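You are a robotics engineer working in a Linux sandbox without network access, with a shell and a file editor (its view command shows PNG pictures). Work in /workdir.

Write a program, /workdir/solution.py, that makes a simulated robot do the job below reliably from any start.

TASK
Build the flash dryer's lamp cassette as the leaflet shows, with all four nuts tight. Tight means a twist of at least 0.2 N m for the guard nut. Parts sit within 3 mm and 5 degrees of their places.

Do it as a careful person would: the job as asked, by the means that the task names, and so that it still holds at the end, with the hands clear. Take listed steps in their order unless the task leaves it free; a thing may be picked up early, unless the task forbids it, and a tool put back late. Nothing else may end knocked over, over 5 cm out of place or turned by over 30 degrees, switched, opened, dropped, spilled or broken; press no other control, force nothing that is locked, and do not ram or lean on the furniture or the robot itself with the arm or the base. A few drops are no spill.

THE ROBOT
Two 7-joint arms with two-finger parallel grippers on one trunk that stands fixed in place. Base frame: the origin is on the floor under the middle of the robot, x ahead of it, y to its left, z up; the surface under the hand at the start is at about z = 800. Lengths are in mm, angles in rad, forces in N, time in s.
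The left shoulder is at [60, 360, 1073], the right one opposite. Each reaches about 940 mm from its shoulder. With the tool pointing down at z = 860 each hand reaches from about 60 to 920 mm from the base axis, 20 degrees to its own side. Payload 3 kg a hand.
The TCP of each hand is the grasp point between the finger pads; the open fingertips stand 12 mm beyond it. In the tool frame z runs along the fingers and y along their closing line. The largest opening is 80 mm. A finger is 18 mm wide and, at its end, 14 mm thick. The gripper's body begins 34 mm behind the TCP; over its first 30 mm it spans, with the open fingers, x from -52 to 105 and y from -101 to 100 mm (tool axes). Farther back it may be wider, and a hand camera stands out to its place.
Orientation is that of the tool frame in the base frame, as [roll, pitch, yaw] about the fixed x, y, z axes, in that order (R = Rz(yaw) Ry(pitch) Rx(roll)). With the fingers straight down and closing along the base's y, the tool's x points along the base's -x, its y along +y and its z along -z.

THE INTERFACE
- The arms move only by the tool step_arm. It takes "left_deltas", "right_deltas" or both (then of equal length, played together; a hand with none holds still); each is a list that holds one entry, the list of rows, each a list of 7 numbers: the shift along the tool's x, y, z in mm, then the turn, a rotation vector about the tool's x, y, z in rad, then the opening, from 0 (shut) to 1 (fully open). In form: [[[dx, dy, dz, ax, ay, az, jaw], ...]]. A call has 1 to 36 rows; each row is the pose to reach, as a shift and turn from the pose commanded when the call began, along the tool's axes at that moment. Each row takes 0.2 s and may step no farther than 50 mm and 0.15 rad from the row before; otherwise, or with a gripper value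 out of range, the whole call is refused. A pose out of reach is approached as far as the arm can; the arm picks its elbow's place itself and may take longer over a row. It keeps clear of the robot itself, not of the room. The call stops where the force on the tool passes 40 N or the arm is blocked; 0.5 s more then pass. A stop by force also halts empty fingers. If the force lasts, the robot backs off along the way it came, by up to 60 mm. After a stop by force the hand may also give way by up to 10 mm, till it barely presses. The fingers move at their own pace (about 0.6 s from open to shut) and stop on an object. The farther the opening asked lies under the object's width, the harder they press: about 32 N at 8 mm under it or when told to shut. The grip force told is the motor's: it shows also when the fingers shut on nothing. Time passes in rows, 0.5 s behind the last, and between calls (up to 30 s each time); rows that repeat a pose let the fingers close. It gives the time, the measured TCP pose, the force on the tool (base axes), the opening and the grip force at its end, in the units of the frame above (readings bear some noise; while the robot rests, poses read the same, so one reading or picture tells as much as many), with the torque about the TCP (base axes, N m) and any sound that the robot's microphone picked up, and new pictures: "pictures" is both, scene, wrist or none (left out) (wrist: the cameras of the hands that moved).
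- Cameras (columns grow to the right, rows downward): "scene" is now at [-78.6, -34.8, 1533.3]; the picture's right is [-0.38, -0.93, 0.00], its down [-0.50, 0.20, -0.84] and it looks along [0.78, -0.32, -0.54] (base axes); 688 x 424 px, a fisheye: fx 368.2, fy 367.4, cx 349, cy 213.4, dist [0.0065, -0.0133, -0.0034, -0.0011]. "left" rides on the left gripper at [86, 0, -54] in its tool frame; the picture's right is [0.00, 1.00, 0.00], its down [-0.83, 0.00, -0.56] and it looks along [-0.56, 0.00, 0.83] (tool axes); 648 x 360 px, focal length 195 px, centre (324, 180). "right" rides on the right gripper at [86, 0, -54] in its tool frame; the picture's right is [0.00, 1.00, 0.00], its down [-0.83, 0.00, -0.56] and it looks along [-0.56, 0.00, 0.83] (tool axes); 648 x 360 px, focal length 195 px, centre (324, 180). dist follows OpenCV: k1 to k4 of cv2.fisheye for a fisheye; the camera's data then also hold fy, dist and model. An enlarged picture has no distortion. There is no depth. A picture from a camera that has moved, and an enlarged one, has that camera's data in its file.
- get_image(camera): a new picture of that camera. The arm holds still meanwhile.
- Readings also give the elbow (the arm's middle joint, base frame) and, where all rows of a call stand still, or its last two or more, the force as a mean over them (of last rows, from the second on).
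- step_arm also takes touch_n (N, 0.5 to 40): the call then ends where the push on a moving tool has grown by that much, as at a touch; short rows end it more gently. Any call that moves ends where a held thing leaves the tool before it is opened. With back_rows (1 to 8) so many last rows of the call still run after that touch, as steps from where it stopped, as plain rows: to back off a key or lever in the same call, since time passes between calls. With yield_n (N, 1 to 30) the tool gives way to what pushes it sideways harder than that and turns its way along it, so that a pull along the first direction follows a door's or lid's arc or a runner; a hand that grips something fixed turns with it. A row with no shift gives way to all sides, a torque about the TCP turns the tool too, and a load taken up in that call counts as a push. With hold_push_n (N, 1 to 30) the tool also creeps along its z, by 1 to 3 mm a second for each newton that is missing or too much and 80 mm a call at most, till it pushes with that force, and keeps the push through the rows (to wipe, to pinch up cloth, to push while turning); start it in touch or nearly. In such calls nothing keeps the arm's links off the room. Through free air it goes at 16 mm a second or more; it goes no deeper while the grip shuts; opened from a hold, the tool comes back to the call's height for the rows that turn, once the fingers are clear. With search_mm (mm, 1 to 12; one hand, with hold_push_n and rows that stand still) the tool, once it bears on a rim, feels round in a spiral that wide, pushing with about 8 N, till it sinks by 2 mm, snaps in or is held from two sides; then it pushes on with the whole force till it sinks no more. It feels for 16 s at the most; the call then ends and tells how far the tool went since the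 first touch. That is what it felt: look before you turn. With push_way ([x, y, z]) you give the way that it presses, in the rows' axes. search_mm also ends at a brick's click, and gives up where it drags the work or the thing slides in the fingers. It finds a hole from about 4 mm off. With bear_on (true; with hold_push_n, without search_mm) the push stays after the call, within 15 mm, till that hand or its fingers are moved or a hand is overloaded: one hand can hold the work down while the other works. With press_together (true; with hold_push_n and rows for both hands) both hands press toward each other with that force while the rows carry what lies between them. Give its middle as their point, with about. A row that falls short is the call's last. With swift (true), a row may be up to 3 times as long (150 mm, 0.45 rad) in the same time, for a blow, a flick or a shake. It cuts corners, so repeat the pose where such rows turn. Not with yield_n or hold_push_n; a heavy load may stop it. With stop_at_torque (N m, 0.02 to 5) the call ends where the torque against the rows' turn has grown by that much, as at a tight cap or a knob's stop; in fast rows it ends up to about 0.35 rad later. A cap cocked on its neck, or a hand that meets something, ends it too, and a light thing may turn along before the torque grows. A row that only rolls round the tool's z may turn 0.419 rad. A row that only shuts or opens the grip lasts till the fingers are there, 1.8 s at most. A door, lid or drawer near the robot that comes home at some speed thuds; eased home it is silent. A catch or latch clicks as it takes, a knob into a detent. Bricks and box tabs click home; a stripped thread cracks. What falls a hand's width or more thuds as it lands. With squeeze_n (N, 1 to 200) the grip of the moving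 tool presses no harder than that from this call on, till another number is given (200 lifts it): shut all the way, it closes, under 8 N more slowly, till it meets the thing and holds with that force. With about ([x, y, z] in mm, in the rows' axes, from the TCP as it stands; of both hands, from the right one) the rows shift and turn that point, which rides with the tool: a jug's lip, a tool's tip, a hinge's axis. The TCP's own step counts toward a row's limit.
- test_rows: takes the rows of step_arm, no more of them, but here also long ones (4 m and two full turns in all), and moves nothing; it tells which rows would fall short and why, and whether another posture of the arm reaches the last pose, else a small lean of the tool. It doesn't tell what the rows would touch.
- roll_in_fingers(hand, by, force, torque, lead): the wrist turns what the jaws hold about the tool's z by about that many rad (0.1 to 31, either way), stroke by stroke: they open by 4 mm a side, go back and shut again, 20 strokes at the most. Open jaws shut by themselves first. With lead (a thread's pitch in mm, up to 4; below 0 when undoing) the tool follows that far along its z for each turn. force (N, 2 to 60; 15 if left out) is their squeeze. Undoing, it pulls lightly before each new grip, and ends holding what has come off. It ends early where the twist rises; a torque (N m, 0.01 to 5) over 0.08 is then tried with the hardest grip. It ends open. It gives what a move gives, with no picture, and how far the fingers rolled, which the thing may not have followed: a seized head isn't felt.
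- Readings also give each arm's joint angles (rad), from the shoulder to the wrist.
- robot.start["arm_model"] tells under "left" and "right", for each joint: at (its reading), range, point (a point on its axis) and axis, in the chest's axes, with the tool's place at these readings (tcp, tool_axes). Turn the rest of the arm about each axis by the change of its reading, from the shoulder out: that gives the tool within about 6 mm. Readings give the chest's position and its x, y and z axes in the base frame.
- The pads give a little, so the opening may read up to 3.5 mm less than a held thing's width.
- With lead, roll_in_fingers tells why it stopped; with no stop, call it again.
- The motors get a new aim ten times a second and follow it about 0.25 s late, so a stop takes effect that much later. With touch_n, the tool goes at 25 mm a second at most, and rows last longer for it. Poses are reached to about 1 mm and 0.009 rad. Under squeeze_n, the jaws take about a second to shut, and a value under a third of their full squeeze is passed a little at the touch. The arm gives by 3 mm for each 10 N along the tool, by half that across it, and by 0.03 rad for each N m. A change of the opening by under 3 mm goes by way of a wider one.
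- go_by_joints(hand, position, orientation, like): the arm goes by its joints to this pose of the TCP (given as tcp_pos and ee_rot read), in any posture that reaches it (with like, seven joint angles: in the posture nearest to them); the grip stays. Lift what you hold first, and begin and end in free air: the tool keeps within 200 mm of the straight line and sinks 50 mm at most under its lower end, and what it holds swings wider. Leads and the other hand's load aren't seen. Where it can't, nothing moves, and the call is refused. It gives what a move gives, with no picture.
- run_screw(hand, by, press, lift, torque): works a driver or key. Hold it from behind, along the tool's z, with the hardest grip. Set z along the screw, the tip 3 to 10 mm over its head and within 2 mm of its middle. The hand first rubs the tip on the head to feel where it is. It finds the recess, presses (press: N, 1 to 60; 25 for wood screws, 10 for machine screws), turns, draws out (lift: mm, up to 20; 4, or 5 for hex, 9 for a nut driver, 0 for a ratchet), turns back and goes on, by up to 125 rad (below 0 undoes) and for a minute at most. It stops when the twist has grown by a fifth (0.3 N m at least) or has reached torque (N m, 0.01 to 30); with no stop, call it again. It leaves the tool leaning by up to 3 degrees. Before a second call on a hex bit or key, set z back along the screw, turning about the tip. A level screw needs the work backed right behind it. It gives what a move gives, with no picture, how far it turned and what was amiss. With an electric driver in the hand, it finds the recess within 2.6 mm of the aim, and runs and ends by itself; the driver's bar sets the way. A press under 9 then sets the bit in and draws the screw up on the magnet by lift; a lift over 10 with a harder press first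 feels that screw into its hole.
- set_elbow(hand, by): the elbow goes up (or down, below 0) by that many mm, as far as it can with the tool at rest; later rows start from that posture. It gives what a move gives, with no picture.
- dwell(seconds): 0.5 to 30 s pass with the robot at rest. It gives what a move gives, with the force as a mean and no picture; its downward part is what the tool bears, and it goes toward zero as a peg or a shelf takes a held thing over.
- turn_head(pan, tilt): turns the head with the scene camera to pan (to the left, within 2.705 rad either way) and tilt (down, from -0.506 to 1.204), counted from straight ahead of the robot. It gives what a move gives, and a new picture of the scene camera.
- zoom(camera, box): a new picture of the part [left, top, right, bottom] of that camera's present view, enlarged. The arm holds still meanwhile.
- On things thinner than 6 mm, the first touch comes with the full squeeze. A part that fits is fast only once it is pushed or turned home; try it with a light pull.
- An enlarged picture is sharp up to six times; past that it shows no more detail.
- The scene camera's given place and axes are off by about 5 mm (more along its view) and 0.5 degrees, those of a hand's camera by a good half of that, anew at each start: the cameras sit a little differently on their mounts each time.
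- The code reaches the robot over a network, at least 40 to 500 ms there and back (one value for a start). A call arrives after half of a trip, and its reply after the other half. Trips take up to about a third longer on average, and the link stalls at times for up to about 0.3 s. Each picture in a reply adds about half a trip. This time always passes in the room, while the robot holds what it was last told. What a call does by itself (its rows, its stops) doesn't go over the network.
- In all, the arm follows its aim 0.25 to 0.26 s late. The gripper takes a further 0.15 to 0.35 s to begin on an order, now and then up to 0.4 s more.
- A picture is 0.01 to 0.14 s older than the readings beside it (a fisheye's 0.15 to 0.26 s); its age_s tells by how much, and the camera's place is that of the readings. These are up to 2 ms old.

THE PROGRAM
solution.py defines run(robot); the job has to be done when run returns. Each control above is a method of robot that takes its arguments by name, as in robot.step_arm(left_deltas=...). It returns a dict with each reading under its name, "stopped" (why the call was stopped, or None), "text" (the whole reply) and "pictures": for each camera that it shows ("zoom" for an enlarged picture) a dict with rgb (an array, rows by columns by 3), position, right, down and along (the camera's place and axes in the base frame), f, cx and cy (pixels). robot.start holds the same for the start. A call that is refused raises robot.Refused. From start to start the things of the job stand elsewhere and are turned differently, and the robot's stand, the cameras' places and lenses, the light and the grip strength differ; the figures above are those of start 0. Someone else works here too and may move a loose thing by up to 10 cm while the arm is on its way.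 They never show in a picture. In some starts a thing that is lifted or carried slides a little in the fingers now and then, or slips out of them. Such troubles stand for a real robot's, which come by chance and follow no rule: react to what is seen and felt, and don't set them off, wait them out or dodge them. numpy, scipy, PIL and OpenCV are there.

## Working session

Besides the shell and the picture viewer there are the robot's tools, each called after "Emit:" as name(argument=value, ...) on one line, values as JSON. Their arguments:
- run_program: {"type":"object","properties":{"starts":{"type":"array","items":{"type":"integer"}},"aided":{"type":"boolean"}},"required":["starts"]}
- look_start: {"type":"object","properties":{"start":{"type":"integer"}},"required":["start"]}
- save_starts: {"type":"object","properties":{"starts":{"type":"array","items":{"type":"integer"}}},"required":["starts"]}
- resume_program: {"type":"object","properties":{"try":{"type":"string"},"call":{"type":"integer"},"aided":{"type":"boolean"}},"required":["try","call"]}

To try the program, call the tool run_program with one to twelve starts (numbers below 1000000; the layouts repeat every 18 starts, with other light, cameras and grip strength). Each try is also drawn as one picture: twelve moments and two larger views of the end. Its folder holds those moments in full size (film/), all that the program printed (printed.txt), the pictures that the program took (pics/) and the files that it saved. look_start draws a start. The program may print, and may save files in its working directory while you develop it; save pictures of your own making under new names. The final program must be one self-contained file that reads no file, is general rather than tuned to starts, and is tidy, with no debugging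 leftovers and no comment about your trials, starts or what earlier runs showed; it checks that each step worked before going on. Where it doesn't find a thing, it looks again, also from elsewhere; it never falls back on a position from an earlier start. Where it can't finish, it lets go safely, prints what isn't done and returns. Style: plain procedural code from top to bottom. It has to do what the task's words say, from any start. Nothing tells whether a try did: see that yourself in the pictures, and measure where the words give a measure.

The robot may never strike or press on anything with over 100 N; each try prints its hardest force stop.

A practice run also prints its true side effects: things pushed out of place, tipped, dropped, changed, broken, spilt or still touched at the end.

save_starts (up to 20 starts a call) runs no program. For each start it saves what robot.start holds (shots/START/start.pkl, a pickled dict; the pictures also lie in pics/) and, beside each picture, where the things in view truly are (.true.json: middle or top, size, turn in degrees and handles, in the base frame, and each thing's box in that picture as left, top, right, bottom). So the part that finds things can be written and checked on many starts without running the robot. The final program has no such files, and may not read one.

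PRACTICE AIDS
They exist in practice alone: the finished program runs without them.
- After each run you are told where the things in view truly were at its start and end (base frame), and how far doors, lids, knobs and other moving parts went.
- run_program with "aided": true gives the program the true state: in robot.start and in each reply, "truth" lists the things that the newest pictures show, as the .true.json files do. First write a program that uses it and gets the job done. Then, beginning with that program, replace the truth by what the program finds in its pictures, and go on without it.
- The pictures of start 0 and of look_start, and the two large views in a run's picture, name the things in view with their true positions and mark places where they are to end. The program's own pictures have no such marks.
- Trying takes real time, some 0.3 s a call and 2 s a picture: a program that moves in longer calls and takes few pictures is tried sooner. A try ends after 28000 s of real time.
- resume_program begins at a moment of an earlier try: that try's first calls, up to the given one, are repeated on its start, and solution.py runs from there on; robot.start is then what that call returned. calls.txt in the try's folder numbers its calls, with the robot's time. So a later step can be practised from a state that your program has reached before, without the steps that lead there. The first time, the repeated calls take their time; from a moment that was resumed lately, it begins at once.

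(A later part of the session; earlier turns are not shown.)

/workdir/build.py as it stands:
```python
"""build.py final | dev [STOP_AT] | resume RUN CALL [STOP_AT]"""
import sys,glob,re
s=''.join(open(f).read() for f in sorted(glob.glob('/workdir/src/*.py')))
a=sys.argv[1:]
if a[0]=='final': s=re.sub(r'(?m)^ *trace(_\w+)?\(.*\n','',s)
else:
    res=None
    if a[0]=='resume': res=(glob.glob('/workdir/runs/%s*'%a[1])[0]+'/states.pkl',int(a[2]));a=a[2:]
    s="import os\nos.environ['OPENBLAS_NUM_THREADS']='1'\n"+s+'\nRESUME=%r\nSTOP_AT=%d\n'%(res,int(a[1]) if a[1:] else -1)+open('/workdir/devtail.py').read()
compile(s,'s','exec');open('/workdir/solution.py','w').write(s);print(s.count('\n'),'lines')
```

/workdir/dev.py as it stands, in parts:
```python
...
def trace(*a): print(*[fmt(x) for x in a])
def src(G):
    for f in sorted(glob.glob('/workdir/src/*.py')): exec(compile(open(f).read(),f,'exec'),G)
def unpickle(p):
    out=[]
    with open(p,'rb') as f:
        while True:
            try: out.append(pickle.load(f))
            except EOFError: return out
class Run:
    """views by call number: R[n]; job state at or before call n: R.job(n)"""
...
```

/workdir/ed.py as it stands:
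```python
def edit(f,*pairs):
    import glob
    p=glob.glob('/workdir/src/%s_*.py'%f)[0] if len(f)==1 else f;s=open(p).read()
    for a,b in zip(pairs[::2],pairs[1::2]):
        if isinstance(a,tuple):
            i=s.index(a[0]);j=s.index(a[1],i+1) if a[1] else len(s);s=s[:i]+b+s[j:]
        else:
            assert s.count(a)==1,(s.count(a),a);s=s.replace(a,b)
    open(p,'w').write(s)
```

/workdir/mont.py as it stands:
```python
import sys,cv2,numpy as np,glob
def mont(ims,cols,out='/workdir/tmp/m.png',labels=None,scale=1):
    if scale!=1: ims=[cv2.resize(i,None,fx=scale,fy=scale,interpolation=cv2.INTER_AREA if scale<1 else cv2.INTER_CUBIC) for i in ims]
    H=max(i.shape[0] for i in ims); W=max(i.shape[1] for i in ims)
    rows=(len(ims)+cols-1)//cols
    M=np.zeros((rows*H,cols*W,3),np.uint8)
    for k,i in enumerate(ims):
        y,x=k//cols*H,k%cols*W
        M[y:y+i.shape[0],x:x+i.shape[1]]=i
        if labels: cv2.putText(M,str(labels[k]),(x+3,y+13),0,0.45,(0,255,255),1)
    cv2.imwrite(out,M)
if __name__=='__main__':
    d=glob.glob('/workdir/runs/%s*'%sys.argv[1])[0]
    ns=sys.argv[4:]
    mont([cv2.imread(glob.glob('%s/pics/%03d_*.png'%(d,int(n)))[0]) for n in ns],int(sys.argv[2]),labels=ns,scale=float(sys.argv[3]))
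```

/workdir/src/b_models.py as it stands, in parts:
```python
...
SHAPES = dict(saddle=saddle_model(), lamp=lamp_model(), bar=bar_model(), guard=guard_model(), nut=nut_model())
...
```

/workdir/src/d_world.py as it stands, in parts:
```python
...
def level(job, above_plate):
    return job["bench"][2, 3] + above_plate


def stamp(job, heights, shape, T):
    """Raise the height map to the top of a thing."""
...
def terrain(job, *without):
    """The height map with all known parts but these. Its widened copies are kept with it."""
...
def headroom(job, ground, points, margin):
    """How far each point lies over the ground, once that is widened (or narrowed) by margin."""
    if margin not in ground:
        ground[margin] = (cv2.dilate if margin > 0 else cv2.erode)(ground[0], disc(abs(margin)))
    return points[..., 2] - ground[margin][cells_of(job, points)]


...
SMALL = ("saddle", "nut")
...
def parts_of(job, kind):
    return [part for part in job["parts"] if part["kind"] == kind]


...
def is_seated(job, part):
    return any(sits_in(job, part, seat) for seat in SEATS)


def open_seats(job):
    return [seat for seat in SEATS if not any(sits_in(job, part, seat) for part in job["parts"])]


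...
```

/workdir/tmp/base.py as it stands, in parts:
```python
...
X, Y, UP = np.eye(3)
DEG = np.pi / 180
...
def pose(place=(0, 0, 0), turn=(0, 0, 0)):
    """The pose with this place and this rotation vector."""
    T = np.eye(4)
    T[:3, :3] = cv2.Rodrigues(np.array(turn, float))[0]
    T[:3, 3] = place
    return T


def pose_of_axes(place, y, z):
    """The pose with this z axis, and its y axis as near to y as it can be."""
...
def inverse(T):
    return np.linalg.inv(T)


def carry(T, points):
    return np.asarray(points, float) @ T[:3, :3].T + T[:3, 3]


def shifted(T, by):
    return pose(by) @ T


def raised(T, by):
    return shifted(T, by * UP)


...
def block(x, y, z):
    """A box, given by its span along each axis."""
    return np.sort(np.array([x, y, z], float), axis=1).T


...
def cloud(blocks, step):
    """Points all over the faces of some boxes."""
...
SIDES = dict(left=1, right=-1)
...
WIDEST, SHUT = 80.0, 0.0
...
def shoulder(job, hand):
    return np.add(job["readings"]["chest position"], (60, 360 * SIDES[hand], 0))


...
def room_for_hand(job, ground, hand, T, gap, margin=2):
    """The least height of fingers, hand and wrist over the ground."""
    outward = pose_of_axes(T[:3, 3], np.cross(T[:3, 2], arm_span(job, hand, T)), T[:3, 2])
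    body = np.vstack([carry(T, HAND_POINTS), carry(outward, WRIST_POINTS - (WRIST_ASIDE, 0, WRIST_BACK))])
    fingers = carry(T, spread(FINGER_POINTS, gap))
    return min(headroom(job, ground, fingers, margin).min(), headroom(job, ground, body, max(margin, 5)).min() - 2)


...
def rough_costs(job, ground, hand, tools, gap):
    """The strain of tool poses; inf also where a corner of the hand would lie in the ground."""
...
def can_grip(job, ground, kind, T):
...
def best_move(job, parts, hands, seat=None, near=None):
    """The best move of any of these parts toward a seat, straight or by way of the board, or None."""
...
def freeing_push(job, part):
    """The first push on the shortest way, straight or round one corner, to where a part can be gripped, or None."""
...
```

View /workdir/tmp/m.png

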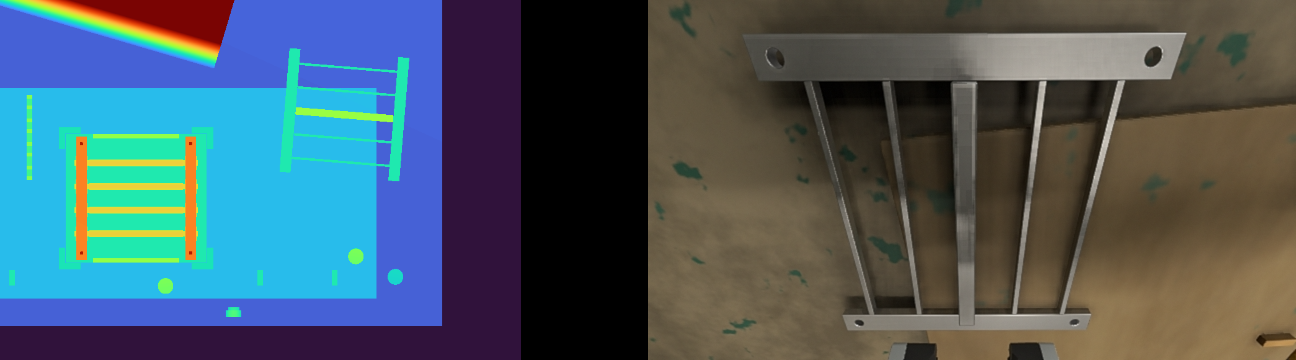

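```bash
cd /workdir && cat > t47.py <<'EOF'
from dev import *
import re,sys
for d in sorted(sum([glob.glob('runs/%s*'%a) for a in sys.argv[1:]],[])):
    if d.endswith('027_start33'): continue
    S=unpickle(d+'/states.pkl');L=open(d+'/log.txt').read().split('\n')
    for i in range(2,len(S)-1):
        if len(S[i][1]['parts'])<19 and len(S[i-1][1]['parts'])==19:
            def diff(A,B): return [(p['kind'],p['pose']) for p in A['parts'] if all(np.linalg.norm((p['pose']-q['pose'])[:3,3])>5 for q in B['parts'])]
            slip=any('held thing left' in l and S[i-1][0]<int(l.split()[0])<=S[i][0] for l in L)
            trace(d[5:],S[i][0],'slip' if slip else 'moved',*diff(S[i-1][1],S[i][1]),'->',*[x[1] for x in diff(S[i+1][1],S[i][1])],'bench',S[i][1]['bench'][:2,3].round().astype(int))
EOF
python3 t47.py 021 022 025 027 029 | sort -k3,3 -s
```

```text
021_start23 147 moved (saddle <493.8 -2.1 813.7 y-134.6 t83.4>) -> <501.3 -3.0 817.9 y122.0 t27.8> bench (675 -130)
022_start20 102 moved (saddle <637.1 222.2 823.8 y135.3 t0.6>) -> <693.7 193.4 824.0 y124.9 t1.2> bench (725 -80)
025_start24 459 moved (nut <824.5 -24.6 819.5 y-0.1 t2.0>) -> <829.5 -75.2 819.6 y-0.0 t2.1> bench (675 -31)
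025_start31 83 moved (saddle <669.6 332.5 824.4 y136.0 t0.9>) -> <614.5 250.9 824.3 y121.4 t0.7> bench (675 -31)
027_start40 63 moved (saddle <669.3 32.9 824.7 y25.2 t1.5>) -> <620.5 45.8 824.5 y32.9 t0.8> bench (675 -180)
027_start40 386 moved (lamp <864.0 79.6 806.5 y90.8 t0.0>) -> <890.3 104.4 806.5 y84.7 t0.0> bench (675 -181)
029_start41 43 moved (saddle <596.6 51.9 823.7 y6.3 t1.0>) -> <672.0 83.3 824.2 y4.3 t2.8> bench (675 -130)
029_start43 198 moved (saddle <866.8 231.4 814.1 y-80.2 t97.1>) -> <872.1 237.4 817.6 y46.8 t26.0> bench (677 -30)
029_start51 146 moved (saddle <623.0 137.0 824.3 y83.4 t3.1>) -> <649.8 183.0 823.8 y104.2 t0.6> bench (677 -30)
029_start58 123 moved (saddle <703.9 76.9 824.5 y57.0 t0.4>) -> <673.8 139.0 824.6 y46.2 t0.8> bench (674 -180)
021_start23 165 slip (saddle <501.3 -3.0 817.9 y122.0 t27.8>) -> <471.1 157.1 812.1 y-0.4 t89.3> bench (675 -130)
025_start21 166 slip (saddle <824.5 -42.1 824.0 y21.1 t1.8>) -> <811.5 -80.1 824.3 y-0.5 t2.3> bench (675 -81)
025_start21 437 slip (nut <606.2 -524.3 808.1 y0.1 t3.1>) -> <602.3 -502.5 808.2 y0.1 t3.1> bench (675 -80)
025_start21 479 slip (nut <501.4 -193.6 808.2 y-0.2 t3.8>) -> <501.3 -236.0 808.1 y-0.2 t178.0> bench (675 -81)
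025_start27 175 slip (saddle <836.1 152.9 824.1 y86.8 t1.7>) -> <812.8 -125.3 817.9 y95.4 t0.0> <816.0 103.2 822.0 y7.7 t88.6> bench (677 -130)
025_start27 438 slip (bar <547.1 -389.7 824.7 y89.9 t0.0>) -> <575.4 -350.9 821.2 y70.3 t0.0> bench (674 -130)
025_start27 537 slip (nut <845.9 -261.1 820.4 y0.2 t4.7>) -> <798.4 -283.9 820.0 y-0.0 t178.9> bench (676 -130)
025_start29 274 slip (lamp <769.0 456.2 806.4 y178.7 t0.0>) -> <711.0 297.7 818.5 y151.5 t0.0> bench (675 20)
025_start29 421 slip (nut <588.3 -353.3 820.7 y-0.0 t3.3>) -> <587.6 -252.7 820.9 y-0.1 t3.9> bench (675 20)
027_start32 440 slip (nut <600.0 -323.8 820.1 y0.1 t3.6>) -> <598.0 -305.0 820.2 y-0.1 t3.8> bench (674 21)
027_start35 467 slip (nut <520.9 -175.6 819.7 y-0.3 t3.2>) -> bench (674 -130)
027_start36 165 slip (saddle <886.0 295.0 812.8 y93.5 t88.4>) -> <869.7 283.1 813.0 y76.4 t87.3> bench (675 -30)
029_start53 188 slip (saddle <834.7 242.6 824.5 y93.7 t1.9>) -> <831.6 248.2 824.4 y93.6 t1.8> bench (676 -131)
029_start66 48 slip (saddle <638.5 357.4 824.2 y11.8 t1.4>) -> <684.5 262.5 824.2 y42.8 t1.0> bench (725 -30)
029_start66 324 slip (lamp <804.4 229.4 828.6 y89.9 t0.0>) -> <795.7 187.6 830.1 y100.4 t0.0> bench (725 -31)
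029_start66 473 slip (guard <816.2 -321.0 821.9 y1.7 t0.0>) -> <787.5 -266.7 838.5 y176.7 t0.0> bench (725 -31)
```

```bash
cd /workdir && python3 - <<'EOF'
from ed import edit
edit('g',('def best_push','    leans ='),'''def pushed_points(kind, T, way):
    """The piece of a part that the fingertips push on. The guard is drawn along by its foremost wire or rail."""
    if kind != "guard":
        return carry(T, SHAPES[kind]["skin"])
    pieces = [carry(T, cloud([block(*box.T[:2], (-10, box[1, 2]))], 300)) for box in SHAPES[kind]["blocks"]]
    return max(pieces, key=lambda piece: (piece @ way).min())


def best_push(job, ground, kind, at, way):
    """How the fingertips best push a part at this pose this way: the hand and its poses as far as it gets, or None."""
    skin, with_part = pushed_points(kind, at, way), {0: ground[0].copy()}
    stamp(job, with_part[0], SHAPES[kind], at)
    middle, height = (skin.min(0) + skin.max(0)) / 2, np.ptp(skin[:, 2])
    back = pose_of_axes(middle + way * ((skin - middle) @ way).min() + (2.5 - height / 2) * UP, np.cross(UP, way), UP)
    width = np.ptp(skin @ back[:3, 1])
''','for aside in (0, -0.2, 0.2, -0.4, 0.4):','for aside in (0, -0.1, 0.1, -0.2, 0.2, -0.4, 0.4):',
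'''costs = rough_costs(job, ground, hand, np.array(tools), SHUT) + flaws''','''costs = rough_costs(job, ground, hand, np.array(tools), SHUT) + flaws''',
'''            if len(path) > 2 and costs[k] - len(path) < limit:''','''            if len(path) > max(2, costs[k] - limit) and room_for_hand(job, with_part, hand, path[0], SHUT) > 1:''',
'pushes = [best_push(job, ground, skin, way) for way in ways]','pushes = [best_push(job, ground, kind, part["pose"], way) for way in ways]',
'best_push(job, ground, skin + corner, ways[k - turn])','best_push(job, ground, kind, shifted(part["pose"], corner), ways[k - turn])')
EOF
cat > t48.py <<'EOF'
from dev import *
import time
src(globals())
R=Run(globals(),'029_start38');job=R.job(419)
p=parts_of(job,'guard')[0];T0=p['pose']
for T in (T0,pose((880,-400,821.7),(0,0,.1)),pose((890,-400,821.7),(0,0,1.5)),pose((890,-430,821.7),(0,0,.5))):
    p['pose']=T;t=time.time();push=freeing_push(job,p);trace(T,can_grip(job,terrain(job,p),'guard',T),push and (push[0],push[1][0],push[1][-1]),time.time()-t)
for run,ns in (('027_start40',(322,337,354,373,409)),):
    R=Run(globals(),run)
    for n in ns:
        job=R.job(n);p=[p for p in parts_of(job,'lamp') if not is_seated(job,p)][0]
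        t=time.time();push=freeing_push(job,p);trace(p['pose'],push and (push[0],push[1][0],push[1][-1]),time.time()-t)
EOF
python3 t48.py
```

```text
<860.4 -416.5 821.7 y175.3 t0.0> False (right <800.6 -411.6 826.2 y175.3 t180.0> <785.6 -410.4 826.2 y175.3 t180.0>) 1.28
<880.0 -400.0 821.7 y5.7 t0.0> False (right <820.3 -406.0 826.2 y-174.3 t180.0> <795.4 -408.5 826.2 y-174.3 t180.0>) 0.98
<890.0 -400.0 821.7 y85.9 t0.0> True (right <897.2 -340.4 829.5 y-94.1 t165.0> <898.2 -325.4 829.5 y-94.1 t165.0>) 1.07
<890.0 -430.0 821.7 y28.6 t0.0> True (right <843.9 -387.4 826.2 y-151.4 t180.0> <836.7 -374.2 826.2 y-151.4 t180.0>) 1.94
<867.9 -98.5 806.5 y90.8 t0.0> (right <869.6 -219.5 818.3 y179.9 t165.0> <868.7 -154.5 818.3 y179.9 t165.0>) 12.58
<866.3 -40.6 806.5 y90.9 t0.0> (right <867.4 -160.1 817.2 y0.9 t160.0> <866.3 -95.1 817.2 y0.9 t160.0>) 7.77
<865.1 19.1 806.5 y91.0 t0.0> (right <866.9 -100.4 817.5 y1.0 t155.0> <865.7 -35.4 817.5 y1.0 t155.0>) 3.87
<864.0 79.6 806.5 y90.8 t0.0> (right <865.8 -42.9 820.7 y-2.9 t150.0> <865.2 2.1 820.7 y-2.9 t150.0>) 2.46
<874.0 105.9 806.5 y87.4 t0.0> (right <867.5 -16.4 820.7 y-6.2 t150.0> <868.2 -1.5 820.7 y-6.2 t150.0>) 2.05
```

```bash
cd /workdir && cat > t49.py <<'EOF'
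import os;os.environ['OPENBLAS_NUM_THREADS']='1'
from dev import *
import time,sys,collections
src(globals());cv2.setNumThreads(1)
rng=np.random.default_rng(int(sys.argv[1]));N=int(sys.argv[2])
runs=[Run(globals(),d[5:]) for d in sorted(glob.glob('runs/02[259]_*')) if '38' not in d]
for kind in sys.argv[3:]:
    C=collections.Counter()
    while sum(C.values())<N:
        R=runs[rng.integers(len(runs))]
        ns=[c for c,k in R.S if len(k['parts'])==19 and (open_seats(k) or [[0]])[0][0]==kind]
        n=ns[-1];job=R.job(n);seat=open_seats(job)[0]
        p=[p for p in parts_of(job,kind) if not is_seated(job,p)][0];p.update(tries=0,detours=0);g=terrain(job,p)
        for _ in range(200):
            b=job['bench'][:3,3];xy=b[:2]+(rng.uniform(-190,235),rng.uniform(-470,470))
            if min(np.linalg.norm(xy-shoulder(job,h)[:2]) for h in SIDES)>900: continue
            lie=np.eye(4)
            if kind in SMALL and rng.random()<.5: lie=pose(turn=[(90*DEG,0,0),(0,90*DEG,0),(np.pi,0,0)][rng.integers(3)])
            T=pose((*xy,850),rng.uniform(0,7)*UP)@lie;s=carry(T,SHAPES[kind]['skin'])
            T=raised(T,-headroom(job,g,s,0).min());s=carry(T,SHAPES[kind]['skin']);h=headroom(job,g,s,0)
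            if s[:,2].min()>level(job,-7) or headroom(job,g,s,3).min()<-.5: continue
            touch=s[h<.5][:,:2].astype('float32')
            if len(touch)>2 and cv2.pointPolygonTest(cv2.convexHull(touch),tuple(xy),True)>-.5: break
        p['pose']=T;t=time.time()
        plan=best_move(job,[p],SIDES,seat)
        res=('seat' if plan['seat'] else 'aside') if plan else 'push' if freeing_push(job,p) else 'NONE'
        C[res]+=1
        if res=='NONE' or time.time()-t>25: trace(res,R.d[14:],n,kind,T,'bench',inverse(job['bench'])@T,can_grip(job,g,kind,T),int(time.time()-t))
    print(kind,dict(C),flush=True)
EOF
(timeout 570 python3 t49.py 0 50 guard bar nut > tmp/a0.txt 2>&1 & timeout 570 python3 t49.py 1 50 lamp saddle > tmp/a1.txt 2>&1; wait); cat tmp/a0.txt tmp/a1.txt
```

```text
guard {'seat': 50}
NONE 029_start66 434 bar <954.1 -347.8 804.9 y-77.6 t0.0> bench <230.6 -316.6 -15.1 y-77.4 t0.0> False 1
bar {'seat': 48, 'NONE': 1, 'push': 1}
NONE 025_start27 643 nut <737.9 0.6 824.5 y28.7 t90.0> bench <62.8 131.4 4.8 y-170.4 t90.0> False 6
nut {'aside': 21, 'seat': 26, 'NONE': 1, 'push': 2}
lamp {'seat': 48, 'push': 2}
saddle {'aside': 25, 'seat': 25}
```

```bash
cd /workdir && python3 build.py dev
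```

```text
2069 lines
```

Emit:
run_program(starts=[56,39,42,44,45,46,47])

```text
start 56: the program ran to its end; ended at 1562 s after 927 calls; force stops 0; side effects: none; picture: runs/030_start56/film.png
truly, at the start (base frame, mm): lamp saddle middle [689.0, 246.0, 824.0], turned -67.0 degrees; lamp saddle middle [637.0, 223.0, 824.0], turned -45.0 degrees; lamp saddle middle [855.0, 50.0, 824.0], turned 5.0 degrees; lamp saddle middle [616.0, 329.0, 812.0], turned -112.0 degrees; lamp saddle middle [678.0, 161.0, 824.0], turned 115.0 degrees; lamp saddle middle [876.0, 9.0, 824.0], turned 129.0 degrees; lamp saddle middle [585.0, 21.0, 824.0], turned -15.0 degrees; lamp saddle middle [583.0, -21.0, 824.0], turned -167.0 degrees; quartz lamp middle [766.0, 180.0, 829.0], turned -90.0 degrees; quartz lamp middle [810.0, 304.0, 818.0], turned -177.0 degrees; quartz lamp middle [842.0, 180.0, 829.0], turned -90.0 degrees; quartz lamp middle [880.0, 180.0, 829.0], turned -90.0 degrees; keeper bar middle [597.0, 180.0, 825.0], turned -90.0 degrees; keeper bar middle [597.0, -340.0, 825.0], turned -90.0 degrees; lamp guard middle [860.0, -416.0, 822.0], turned -94.0 degrees; guard nut middle [585.0, -128.0, 820.0], turned 20.0 degrees
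truly, at the end (base frame, mm): lamp saddle middle [782.0, 8.0, 832.0], turned -90.0 degrees; lamp saddle middle [668.0, 8.0, 832.0], turned 90.0 degrees; lamp saddle middle [705.0, -168.0, 832.0], turned -90.0 degrees; lamp saddle middle [743.0, -168.0, 832.0], turned -90.0 degrees; lamp saddle middle [744.0, 8.0, 832.0], turned 90.0 degrees; lamp saddle middle [667.0, -167.0, 832.0], turned 90.0 degrees; lamp saddle middle [781.0, -168.0, 832.0], turned -90.0 degrees; lamp saddle middle [706.0, 8.0, 832.0], turned -90.0 degrees; quartz lamp middle [705.0, -81.0, 838.0], turned -90.0 degrees; quartz lamp middle [668.0, -79.0, 838.0], turned 90.0 degrees; quartz lamp middle [782.0, -81.0, 838.0], turned -90.0 degrees; quartz lamp middle [743.0, -81.0, 838.0], turned -90.0 degrees; keeper bar middle [725.0, 8.0, 849.0], turned 0.0 degrees; keeper bar middle [724.0, -168.0, 849.0], turned 180.0 degrees; lamp guard middle [725.0, -80.0, 864.0], turned -90.0 degrees; guard nut middle [813.0, -168.0, 870.0], turned 118.0 degrees
4 of 4 nuts are tight

start 39: the program ran to its end; ended at 1103 s after 697 calls; force stops 0; side effects: none; picture: runs/030_start39/film.png
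truly, at the start (base frame, mm): lamp saddle middle [667.0, 235.0, 824.0], turned 133.0 degrees; lamp saddle middle [486.0, 235.0, 810.0], turned 139.0 degrees; lamp saddle middle [533.0, 39.0, 824.0], turned 24.0 degrees; lamp saddle middle [875.0, 141.0, 812.0], turned 103.0 degrees; lamp saddle middle [491.0, 108.0, 812.0], turned 0.0 degrees; lamp saddle middle [825.0, -42.0, 824.0], turned 21.0 degrees; lamp saddle middle [525.0, -4.0, 824.0], turned -32.0 degrees; lamp saddle middle [808.0, -173.0, 824.0], turned 12.0 degrees; quartz lamp middle [716.0, 180.0, 829.0], turned -90.0 degrees; quartz lamp middle [754.0, 180.0, 829.0], turned -90.0 degrees; quartz lamp middle [792.0, 180.0, 829.0], turned -90.0 degrees; quartz lamp middle [613.0, 364.0, 806.0], turned 164.0 degrees; keeper bar middle [547.0, 180.0, 825.0], turned -90.0 degrees; keeper bar middle [547.0, -340.0, 825.0], turned -90.0 degrees; lamp guard middle [734.0, -351.0, 822.0], turned -67.0 degrees; guard nut middle [524.0, -94.0, 820.0], turned -71.0 degrees
truly, at the end (base frame, mm): lamp saddle middle [694.0, 7.0, 832.0], turned -90.0 degrees; lamp saddle middle [618.0, -169.0, 832.0], turned -90.0 degrees; lamp saddle middle [656.0, 8.0, 832.0], turned 90.0 degrees; lamp saddle middle [618.0, 8.0, 832.0], turned -90.0 degrees; lamp saddle middle [731.0, -168.0, 832.0], turned -90.0 degrees; lamp saddle middle [656.0, -169.0, 832.0], turned -90.0 degrees; lamp saddle middle [732.0, 8.0, 832.0], turned 90.0 degrees; lamp saddle middle [693.0, -168.0, 832.0], turned -90.0 degrees; quartz lamp middle [731.0, -81.0, 838.0], turned -90.0 degrees; quartz lamp middle [694.0, -81.0, 838.0], turned -90.0 degrees; quartz lamp middle [656.0, -82.0, 838.0], turned -90.0 degrees; quartz lamp middle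 [618.0, -82.0, 838.0], turned 90.0 degrees; keeper bar middle [675.0, 7.0, 849.0], turned 0.0 degrees; keeper bar middle [674.0, -169.0, 849.0], turned -180.0 degrees; lamp guard middle [674.0, -80.0, 864.0], turned -90.0 degrees; guard nut middle [762.0, 8.0, 870.0], turned -106.0 degrees
4 of 4 nuts are tight

start 42: the program ran to its end; ended at 1249 s after 729 calls; force stops 0; side effects: none; picture: runs/030_start42/film.png
truly, at the start (base frame, mm): lamp saddle middle [690.0, 410.0, 812.0], turned -21.0 degrees; lamp saddle middle [684.0, 175.0, 824.0], turned 10.0 degrees; lamp saddle middle [536.0, -38.0, 824.0], turned -47.0 degrees; lamp saddle middle [592.0, 383.0, 812.0], turned -158.0 degrees; lamp saddle middle [540.0, 93.0, 824.0], turned -160.0 degrees; lamp saddle middle [721.0, 359.0, 824.0], turned 152.0 degrees; lamp saddle middle [600.0, 301.0, 824.0], turned 82.0 degrees; lamp saddle middle [853.0, 93.0, 824.0], turned 145.0 degrees; quartz lamp middle [716.0, 230.0, 829.0], turned -90.0 degrees; quartz lamp middle [754.0, 230.0, 829.0], turned -90.0 degrees; quartz lamp middle [792.0, 230.0, 829.0], turned -90.0 degrees; quartz lamp middle [830.0, 230.0, 829.0], turned -90.0 degrees; keeper bar middle [547.0, 230.0, 825.0], turned -90.0 degrees; keeper bar middle [547.0, -290.0, 825.0], turned -90.0 degrees; lamp guard middle [745.0, -290.0, 822.0], turned -90.0 degrees; guard nut middle [825.0, -24.0, 820.0], turned 179.0 degrees
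truly, at the end (base frame, mm): lamp saddle middle [656.0, 58.0, 832.0], turned 90.0 degrees; lamp saddle middle [655.0, -118.0, 832.0], turned 90.0 degrees; lamp saddle middle [693.0, -118.0, 832.0], turned 90.0 degrees; lamp saddle middle [694.0, 58.0, 832.0], turned -90.0 degrees; lamp saddle middle [731.0, -118.0, 832.0], turned -90.0 degrees; lamp saddle middle [618.0, 58.0, 832.0], turned -90.0 degrees; lamp saddle middle [732.0, 57.0, 832.0], turned 90.0 degrees; lamp saddle middle [617.0, -118.0, 832.0], turned -90.0 degrees; quartz lamp middle [732.0, -31.0, 838.0], turned -90.0 degrees; quartz lamp middle [694.0, -31.0, 838.0], turned -90.0 degrees; quartz lamp middle [617.0, -31.0, 838.0], turned -90.0 degrees; quartz lamp middle [656.0, -31.0, 838.0], turned -90.0 degrees; keeper bar middle [674.0, 58.0, 849.0], turned 0.0 degrees; keeper bar middle [675.0, -118.0, 849.0], turned 0.0 degrees; lamp guard middle [674.0, -30.0, 864.0], turned -90.0 degrees; guard nut middle [762.0, -118.0, 870.0], turned 137.0 degrees
4 of 4 nuts are tight

start 44: the program ran to its end; ended at 1418 s after 817 calls; force stops 0; side effects: none; picture: runs/030_start44/film.png
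truly, at the start (base frame, mm): lamp saddle middle [745.0, 61.0, 824.0], turned 175.0 degrees; lamp saddle middle [923.0, 121.0, 812.0], turned 146.0 degrees; lamp saddle middle [668.0, 176.0, 824.0], turned 157.0 degrees; lamp saddle middle [489.0, 28.0, 812.0], turned -120.0 degrees; lamp saddle middle [640.0, 245.0, 824.0], turned 159.0 degrees; lamp saddle middle [873.0, 113.0, 812.0], turned 152.0 degrees; lamp saddle middle [600.0, 66.0, 824.0], turned 92.0 degrees; lamp saddle middle [681.0, 51.0, 824.0], turned -17.0 degrees; quartz lamp middle [716.0, 130.0, 829.0], turned -90.0 degrees; quartz lamp middle [838.0, -84.0, 818.0], turned 87.0 degrees; quartz lamp middle [792.0, 130.0, 829.0], turned -90.0 degrees; quartz lamp middle [830.0, 130.0, 829.0], turned -90.0 degrees; keeper bar middle [547.0, 130.0, 825.0], turned -90.0 degrees; keeper bar middle [547.0, -390.0, 825.0], turned -90.0 degrees; lamp guard middle [729.0, -461.0, 822.0], turned -2.0 degrees; guard nut middle [694.0, -286.0, 820.0], turned -88.0 degrees
truly, at the end (base frame, mm): lamp saddle middle [618.0, -219.0, 832.0], turned -90.0 degrees; lamp saddle middle [656.0, -219.0, 832.0], turned -90.0 degrees; lamp saddle middle [732.0, -43.0, 832.0], turned -90.0 degrees; lamp saddle middle [732.0, -219.0, 832.0], turned 90.0 degrees; lamp saddle middle [693.0, -43.0, 832.0], turned -90.0 degrees; lamp saddle middle [694.0, -219.0, 832.0], turned -90.0 degrees; lamp saddle middle [656.0, -43.0, 832.0], turned 90.0 degrees; lamp saddle middle [618.0, -43.0, 832.0], turned -90.0 degrees; quartz lamp middle [655.0, -132.0, 838.0], turned -90.0 degrees; quartz lamp middle [617.0, -130.0, 838.0], turned 90.0 degrees; quartz lamp middle [732.0, -132.0, 838.0], turned -90.0 degrees; quartz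 lamp middle [693.0, -132.0, 838.0], turned -90.0 degrees; keeper bar middle [674.0, -43.0, 849.0], turned 180.0 degrees; keeper bar middle [675.0, -220.0, 849.0], turned -180.0 degrees; lamp guard middle [674.0, -131.0, 864.0], turned 90.0 degrees; guard nut middle [763.0, -219.0, 873.0], turned 53.0 degrees
a nut slipped out of the fingers
4 of 4 nuts are tight

start 45: the program ran to its end; ended at 1348 s after 797 calls; force stops 0; side effects: none; picture: runs/030_start45/film.png
truly, at the start (base frame, mm): lamp saddle middle [564.0, 296.0, 812.0], turned 158.0 degrees; lamp saddle middle [591.0, 151.0, 824.0], turned -178.0 degrees; lamp saddle middle [499.0, 181.0, 818.0], turned -45.0 degrees; lamp saddle middle [836.0, 154.0, 824.0], turned 86.0 degrees; lamp saddle middle [608.0, 39.0, 824.0], turned -26.0 degrees; lamp saddle middle [667.0, 300.0, 812.0], turned 27.0 degrees; lamp saddle middle [498.0, 279.0, 812.0], turned -140.0 degrees; lamp saddle middle [881.0, 57.0, 812.0], turned -79.0 degrees; quartz lamp middle [716.0, 130.0, 829.0], turned -90.0 degrees; quartz lamp middle [754.0, 130.0, 829.0], turned -90.0 degrees; quartz lamp middle [792.0, 130.0, 829.0], turned -90.0 degrees; quartz lamp middle [821.0, -125.0, 818.0], turned -84.0 degrees; keeper bar middle [547.0, 130.0, 825.0], turned -90.0 degrees; keeper bar middle [547.0, -390.0, 825.0], turned -90.0 degrees; lamp guard middle [745.0, -390.0, 822.0], turned -90.0 degrees; guard nut middle [847.0, -261.0, 820.0], turned 18.0 degrees
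truly, at the end (base frame, mm): lamp saddle middle [617.0, -43.0, 832.0], turned -90.0 degrees; lamp saddle middle [693.0, -43.0, 832.0], turned 90.0 degrees; lamp saddle middle [732.0, -218.0, 832.0], turned 90.0 degrees; lamp saddle middle [694.0, -218.0, 832.0], turned 90.0 degrees; lamp saddle middle [731.0, -42.0, 832.0], turned -90.0 degrees; lamp saddle middle [656.0, -43.0, 832.0], turned 90.0 degrees; lamp saddle middle [656.0, -219.0, 832.0], turned -90.0 degrees; lamp saddle middle [618.0, -219.0, 832.0], turned -90.0 degrees; quartz lamp middle [656.0, -132.0, 838.0], turned -90.0 degrees; quartz lamp middle [693.0, -131.0, 838.0], turned -90.0 degrees; quartz lamp middle [731.0, -131.0, 838.0], turned -90.0 degrees; quartz lamp middle [618.0, -131.0, 838.0], turned -90.0 degrees; keeper bar middle [674.0, -43.0, 849.0], turned -179.0 degrees; keeper bar middle [675.0, -219.0, 849.0], turned -180.0 degrees; lamp guard middle [675.0, -131.0, 864.0], turned -90.0 degrees; guard nut middle [587.0, -219.0, 870.0], turned 73.0 degrees
4 of 4 nuts are tight

start 46: the program ran to its end; ended at 1396 s after 737 calls; force stops 0; side effects: none; picture: runs/030_start46/film.png
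truly, at the start (base frame, mm): lamp saddle middle [652.0, 133.0, 824.0], turned -8.0 degrees; lamp saddle middle [832.0, 13.0, 824.0], turned 58.0 degrees; lamp saddle middle [787.0, 337.0, 810.0], turned -89.0 degrees; lamp saddle middle [631.0, 70.0, 824.0], turned -104.0 degrees; lamp saddle middle [499.0, 204.0, 812.0], turned 2.0 degrees; lamp saddle middle [588.0, 228.0, 824.0], turned 178.0 degrees; lamp saddle middle [593.0, 347.0, 812.0], turned -85.0 degrees; lamp saddle middle [684.0, 338.0, 812.0], turned 3.0 degrees; quartz lamp middle [716.0, 180.0, 829.0], turned -90.0 degrees; quartz lamp middle [754.0, 180.0, 829.0], turned -90.0 degrees; quartz lamp middle [792.0, 180.0, 829.0], turned -90.0 degrees; quartz lamp middle [867.0, 266.0, 806.0], turned 91.0 degrees; keeper bar middle [547.0, 180.0, 825.0], turned -90.0 degrees; keeper bar middle [547.0, -340.0, 825.0], turned -90.0 degrees; lamp guard middle [785.0, -345.0, 822.0], turned -177.0 degrees; guard nut middle [518.0, 4.0, 820.0], turned 162.0 degrees
truly, at the end (base frame, mm): lamp saddle middle [733.0, 8.0, 832.0], turned 90.0 degrees; lamp saddle middle [619.0, 8.0, 832.0], turned -90.0 degrees; lamp saddle middle [619.0, -168.0, 832.0], turned -90.0 degrees; lamp saddle middle [657.0, 8.0, 832.0], turned -90.0 degrees; lamp saddle middle [695.0, -168.0, 832.0], turned -90.0 degrees; lamp saddle middle [733.0, -168.0, 832.0], turned 90.0 degrees; lamp saddle middle [695.0, 8.0, 832.0], turned -90.0 degrees; lamp saddle middle [657.0, -168.0, 832.0], turned -90.0 degrees; quartz lamp middle [694.0, -81.0, 838.0], turned -90.0 degrees; quartz lamp middle [657.0, -81.0, 838.0], turned -90.0 degrees; quartz lamp middle [733.0, -81.0, 838.0], turned -90.0 degrees; quartz lamp middle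 [619.0, -79.0, 838.0], turned 90.0 degrees; keeper bar middle [675.0, 8.0, 849.0], turned 0.0 degrees; keeper bar middle [676.0, -168.0, 849.0], turned -180.0 degrees; lamp guard middle [676.0, -81.0, 864.0], turned -90.0 degrees; guard nut middle [764.0, 8.0, 870.0], turned -62.0 degrees
4 of 4 nuts are tight

start 47: the program ran to its end; ended at 1378 s after 715 calls; force stops 0; side effects: none; picture: runs/030_start47/film.png
truly, at the start (base frame, mm): lamp saddle middle [559.0, 407.0, 824.0], turned -174.0 degrees; lamp saddle middle [814.0, 96.0, 824.0], turned 35.0 degrees; lamp saddle middle [892.0, 324.0, 812.0], turned -102.0 degrees; lamp saddle middle [524.0, 116.0, 824.0], turned -122.0 degrees; lamp saddle middle [601.0, 170.0, 824.0], turned 134.0 degrees; lamp saddle middle [669.0, 230.0, 824.0], turned -41.0 degrees; lamp saddle middle [812.0, 51.0, 824.0], turned -88.0 degrees; lamp saddle middle [537.0, -21.0, 824.0], turned -73.0 degrees; quartz lamp middle [716.0, 280.0, 829.0], turned -90.0 degrees; quartz lamp middle [769.0, 456.0, 806.0], turned -1.0 degrees; quartz lamp middle [792.0, 280.0, 829.0], turned -90.0 degrees; quartz lamp middle [830.0, 280.0, 829.0], turned -90.0 degrees; keeper bar middle [547.0, 280.0, 825.0], turned -90.0 degrees; keeper bar middle [547.0, -240.0, 825.0], turned -90.0 degrees; lamp guard middle [797.0, -321.0, 822.0], turned 11.0 degrees; guard nut middle [619.0, -189.0, 820.0], turned 112.0 degrees
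truly, at the end (base frame, mm): lamp saddle middle [695.0, 107.0, 832.0], turned -90.0 degrees; lamp saddle middle [732.0, -69.0, 832.0], turned 90.0 degrees; lamp saddle middle [657.0, -68.0, 832.0], turned -90.0 degrees; lamp saddle middle [733.0, 107.0, 832.0], turned -90.0 degrees; lamp saddle middle [657.0, 107.0, 832.0], turned -90.0 degrees; lamp saddle middle [619.0, 107.0, 832.0], turned 90.0 degrees; lamp saddle middle [695.0, -69.0, 832.0], turned -90.0 degrees; lamp saddle middle [619.0, -69.0, 832.0], turned 90.0 degrees; quartz lamp middle [732.0, 18.0, 838.0], turned -90.0 degrees; quartz lamp middle [619.0, 19.0, 838.0], turned -90.0 degrees; quartz lamp middle [695.0, 18.0, 838.0], turned -90.0 degrees; quartz lamp middle [657.0, 19.0, 838.0], turned -90.0 degrees; keeper bar middle [676.0, -69.0, 849.0], turned 0.0 degrees; keeper bar middle [677.0, 107.0, 849.0], turned 0.0 degrees; lamp guard middle [676.0, 19.0, 864.0], turned 89.0 degrees; guard nut middle [764.0, 107.0, 870.0], turned 129.0 degrees
4 of 4 nuts are tight
```

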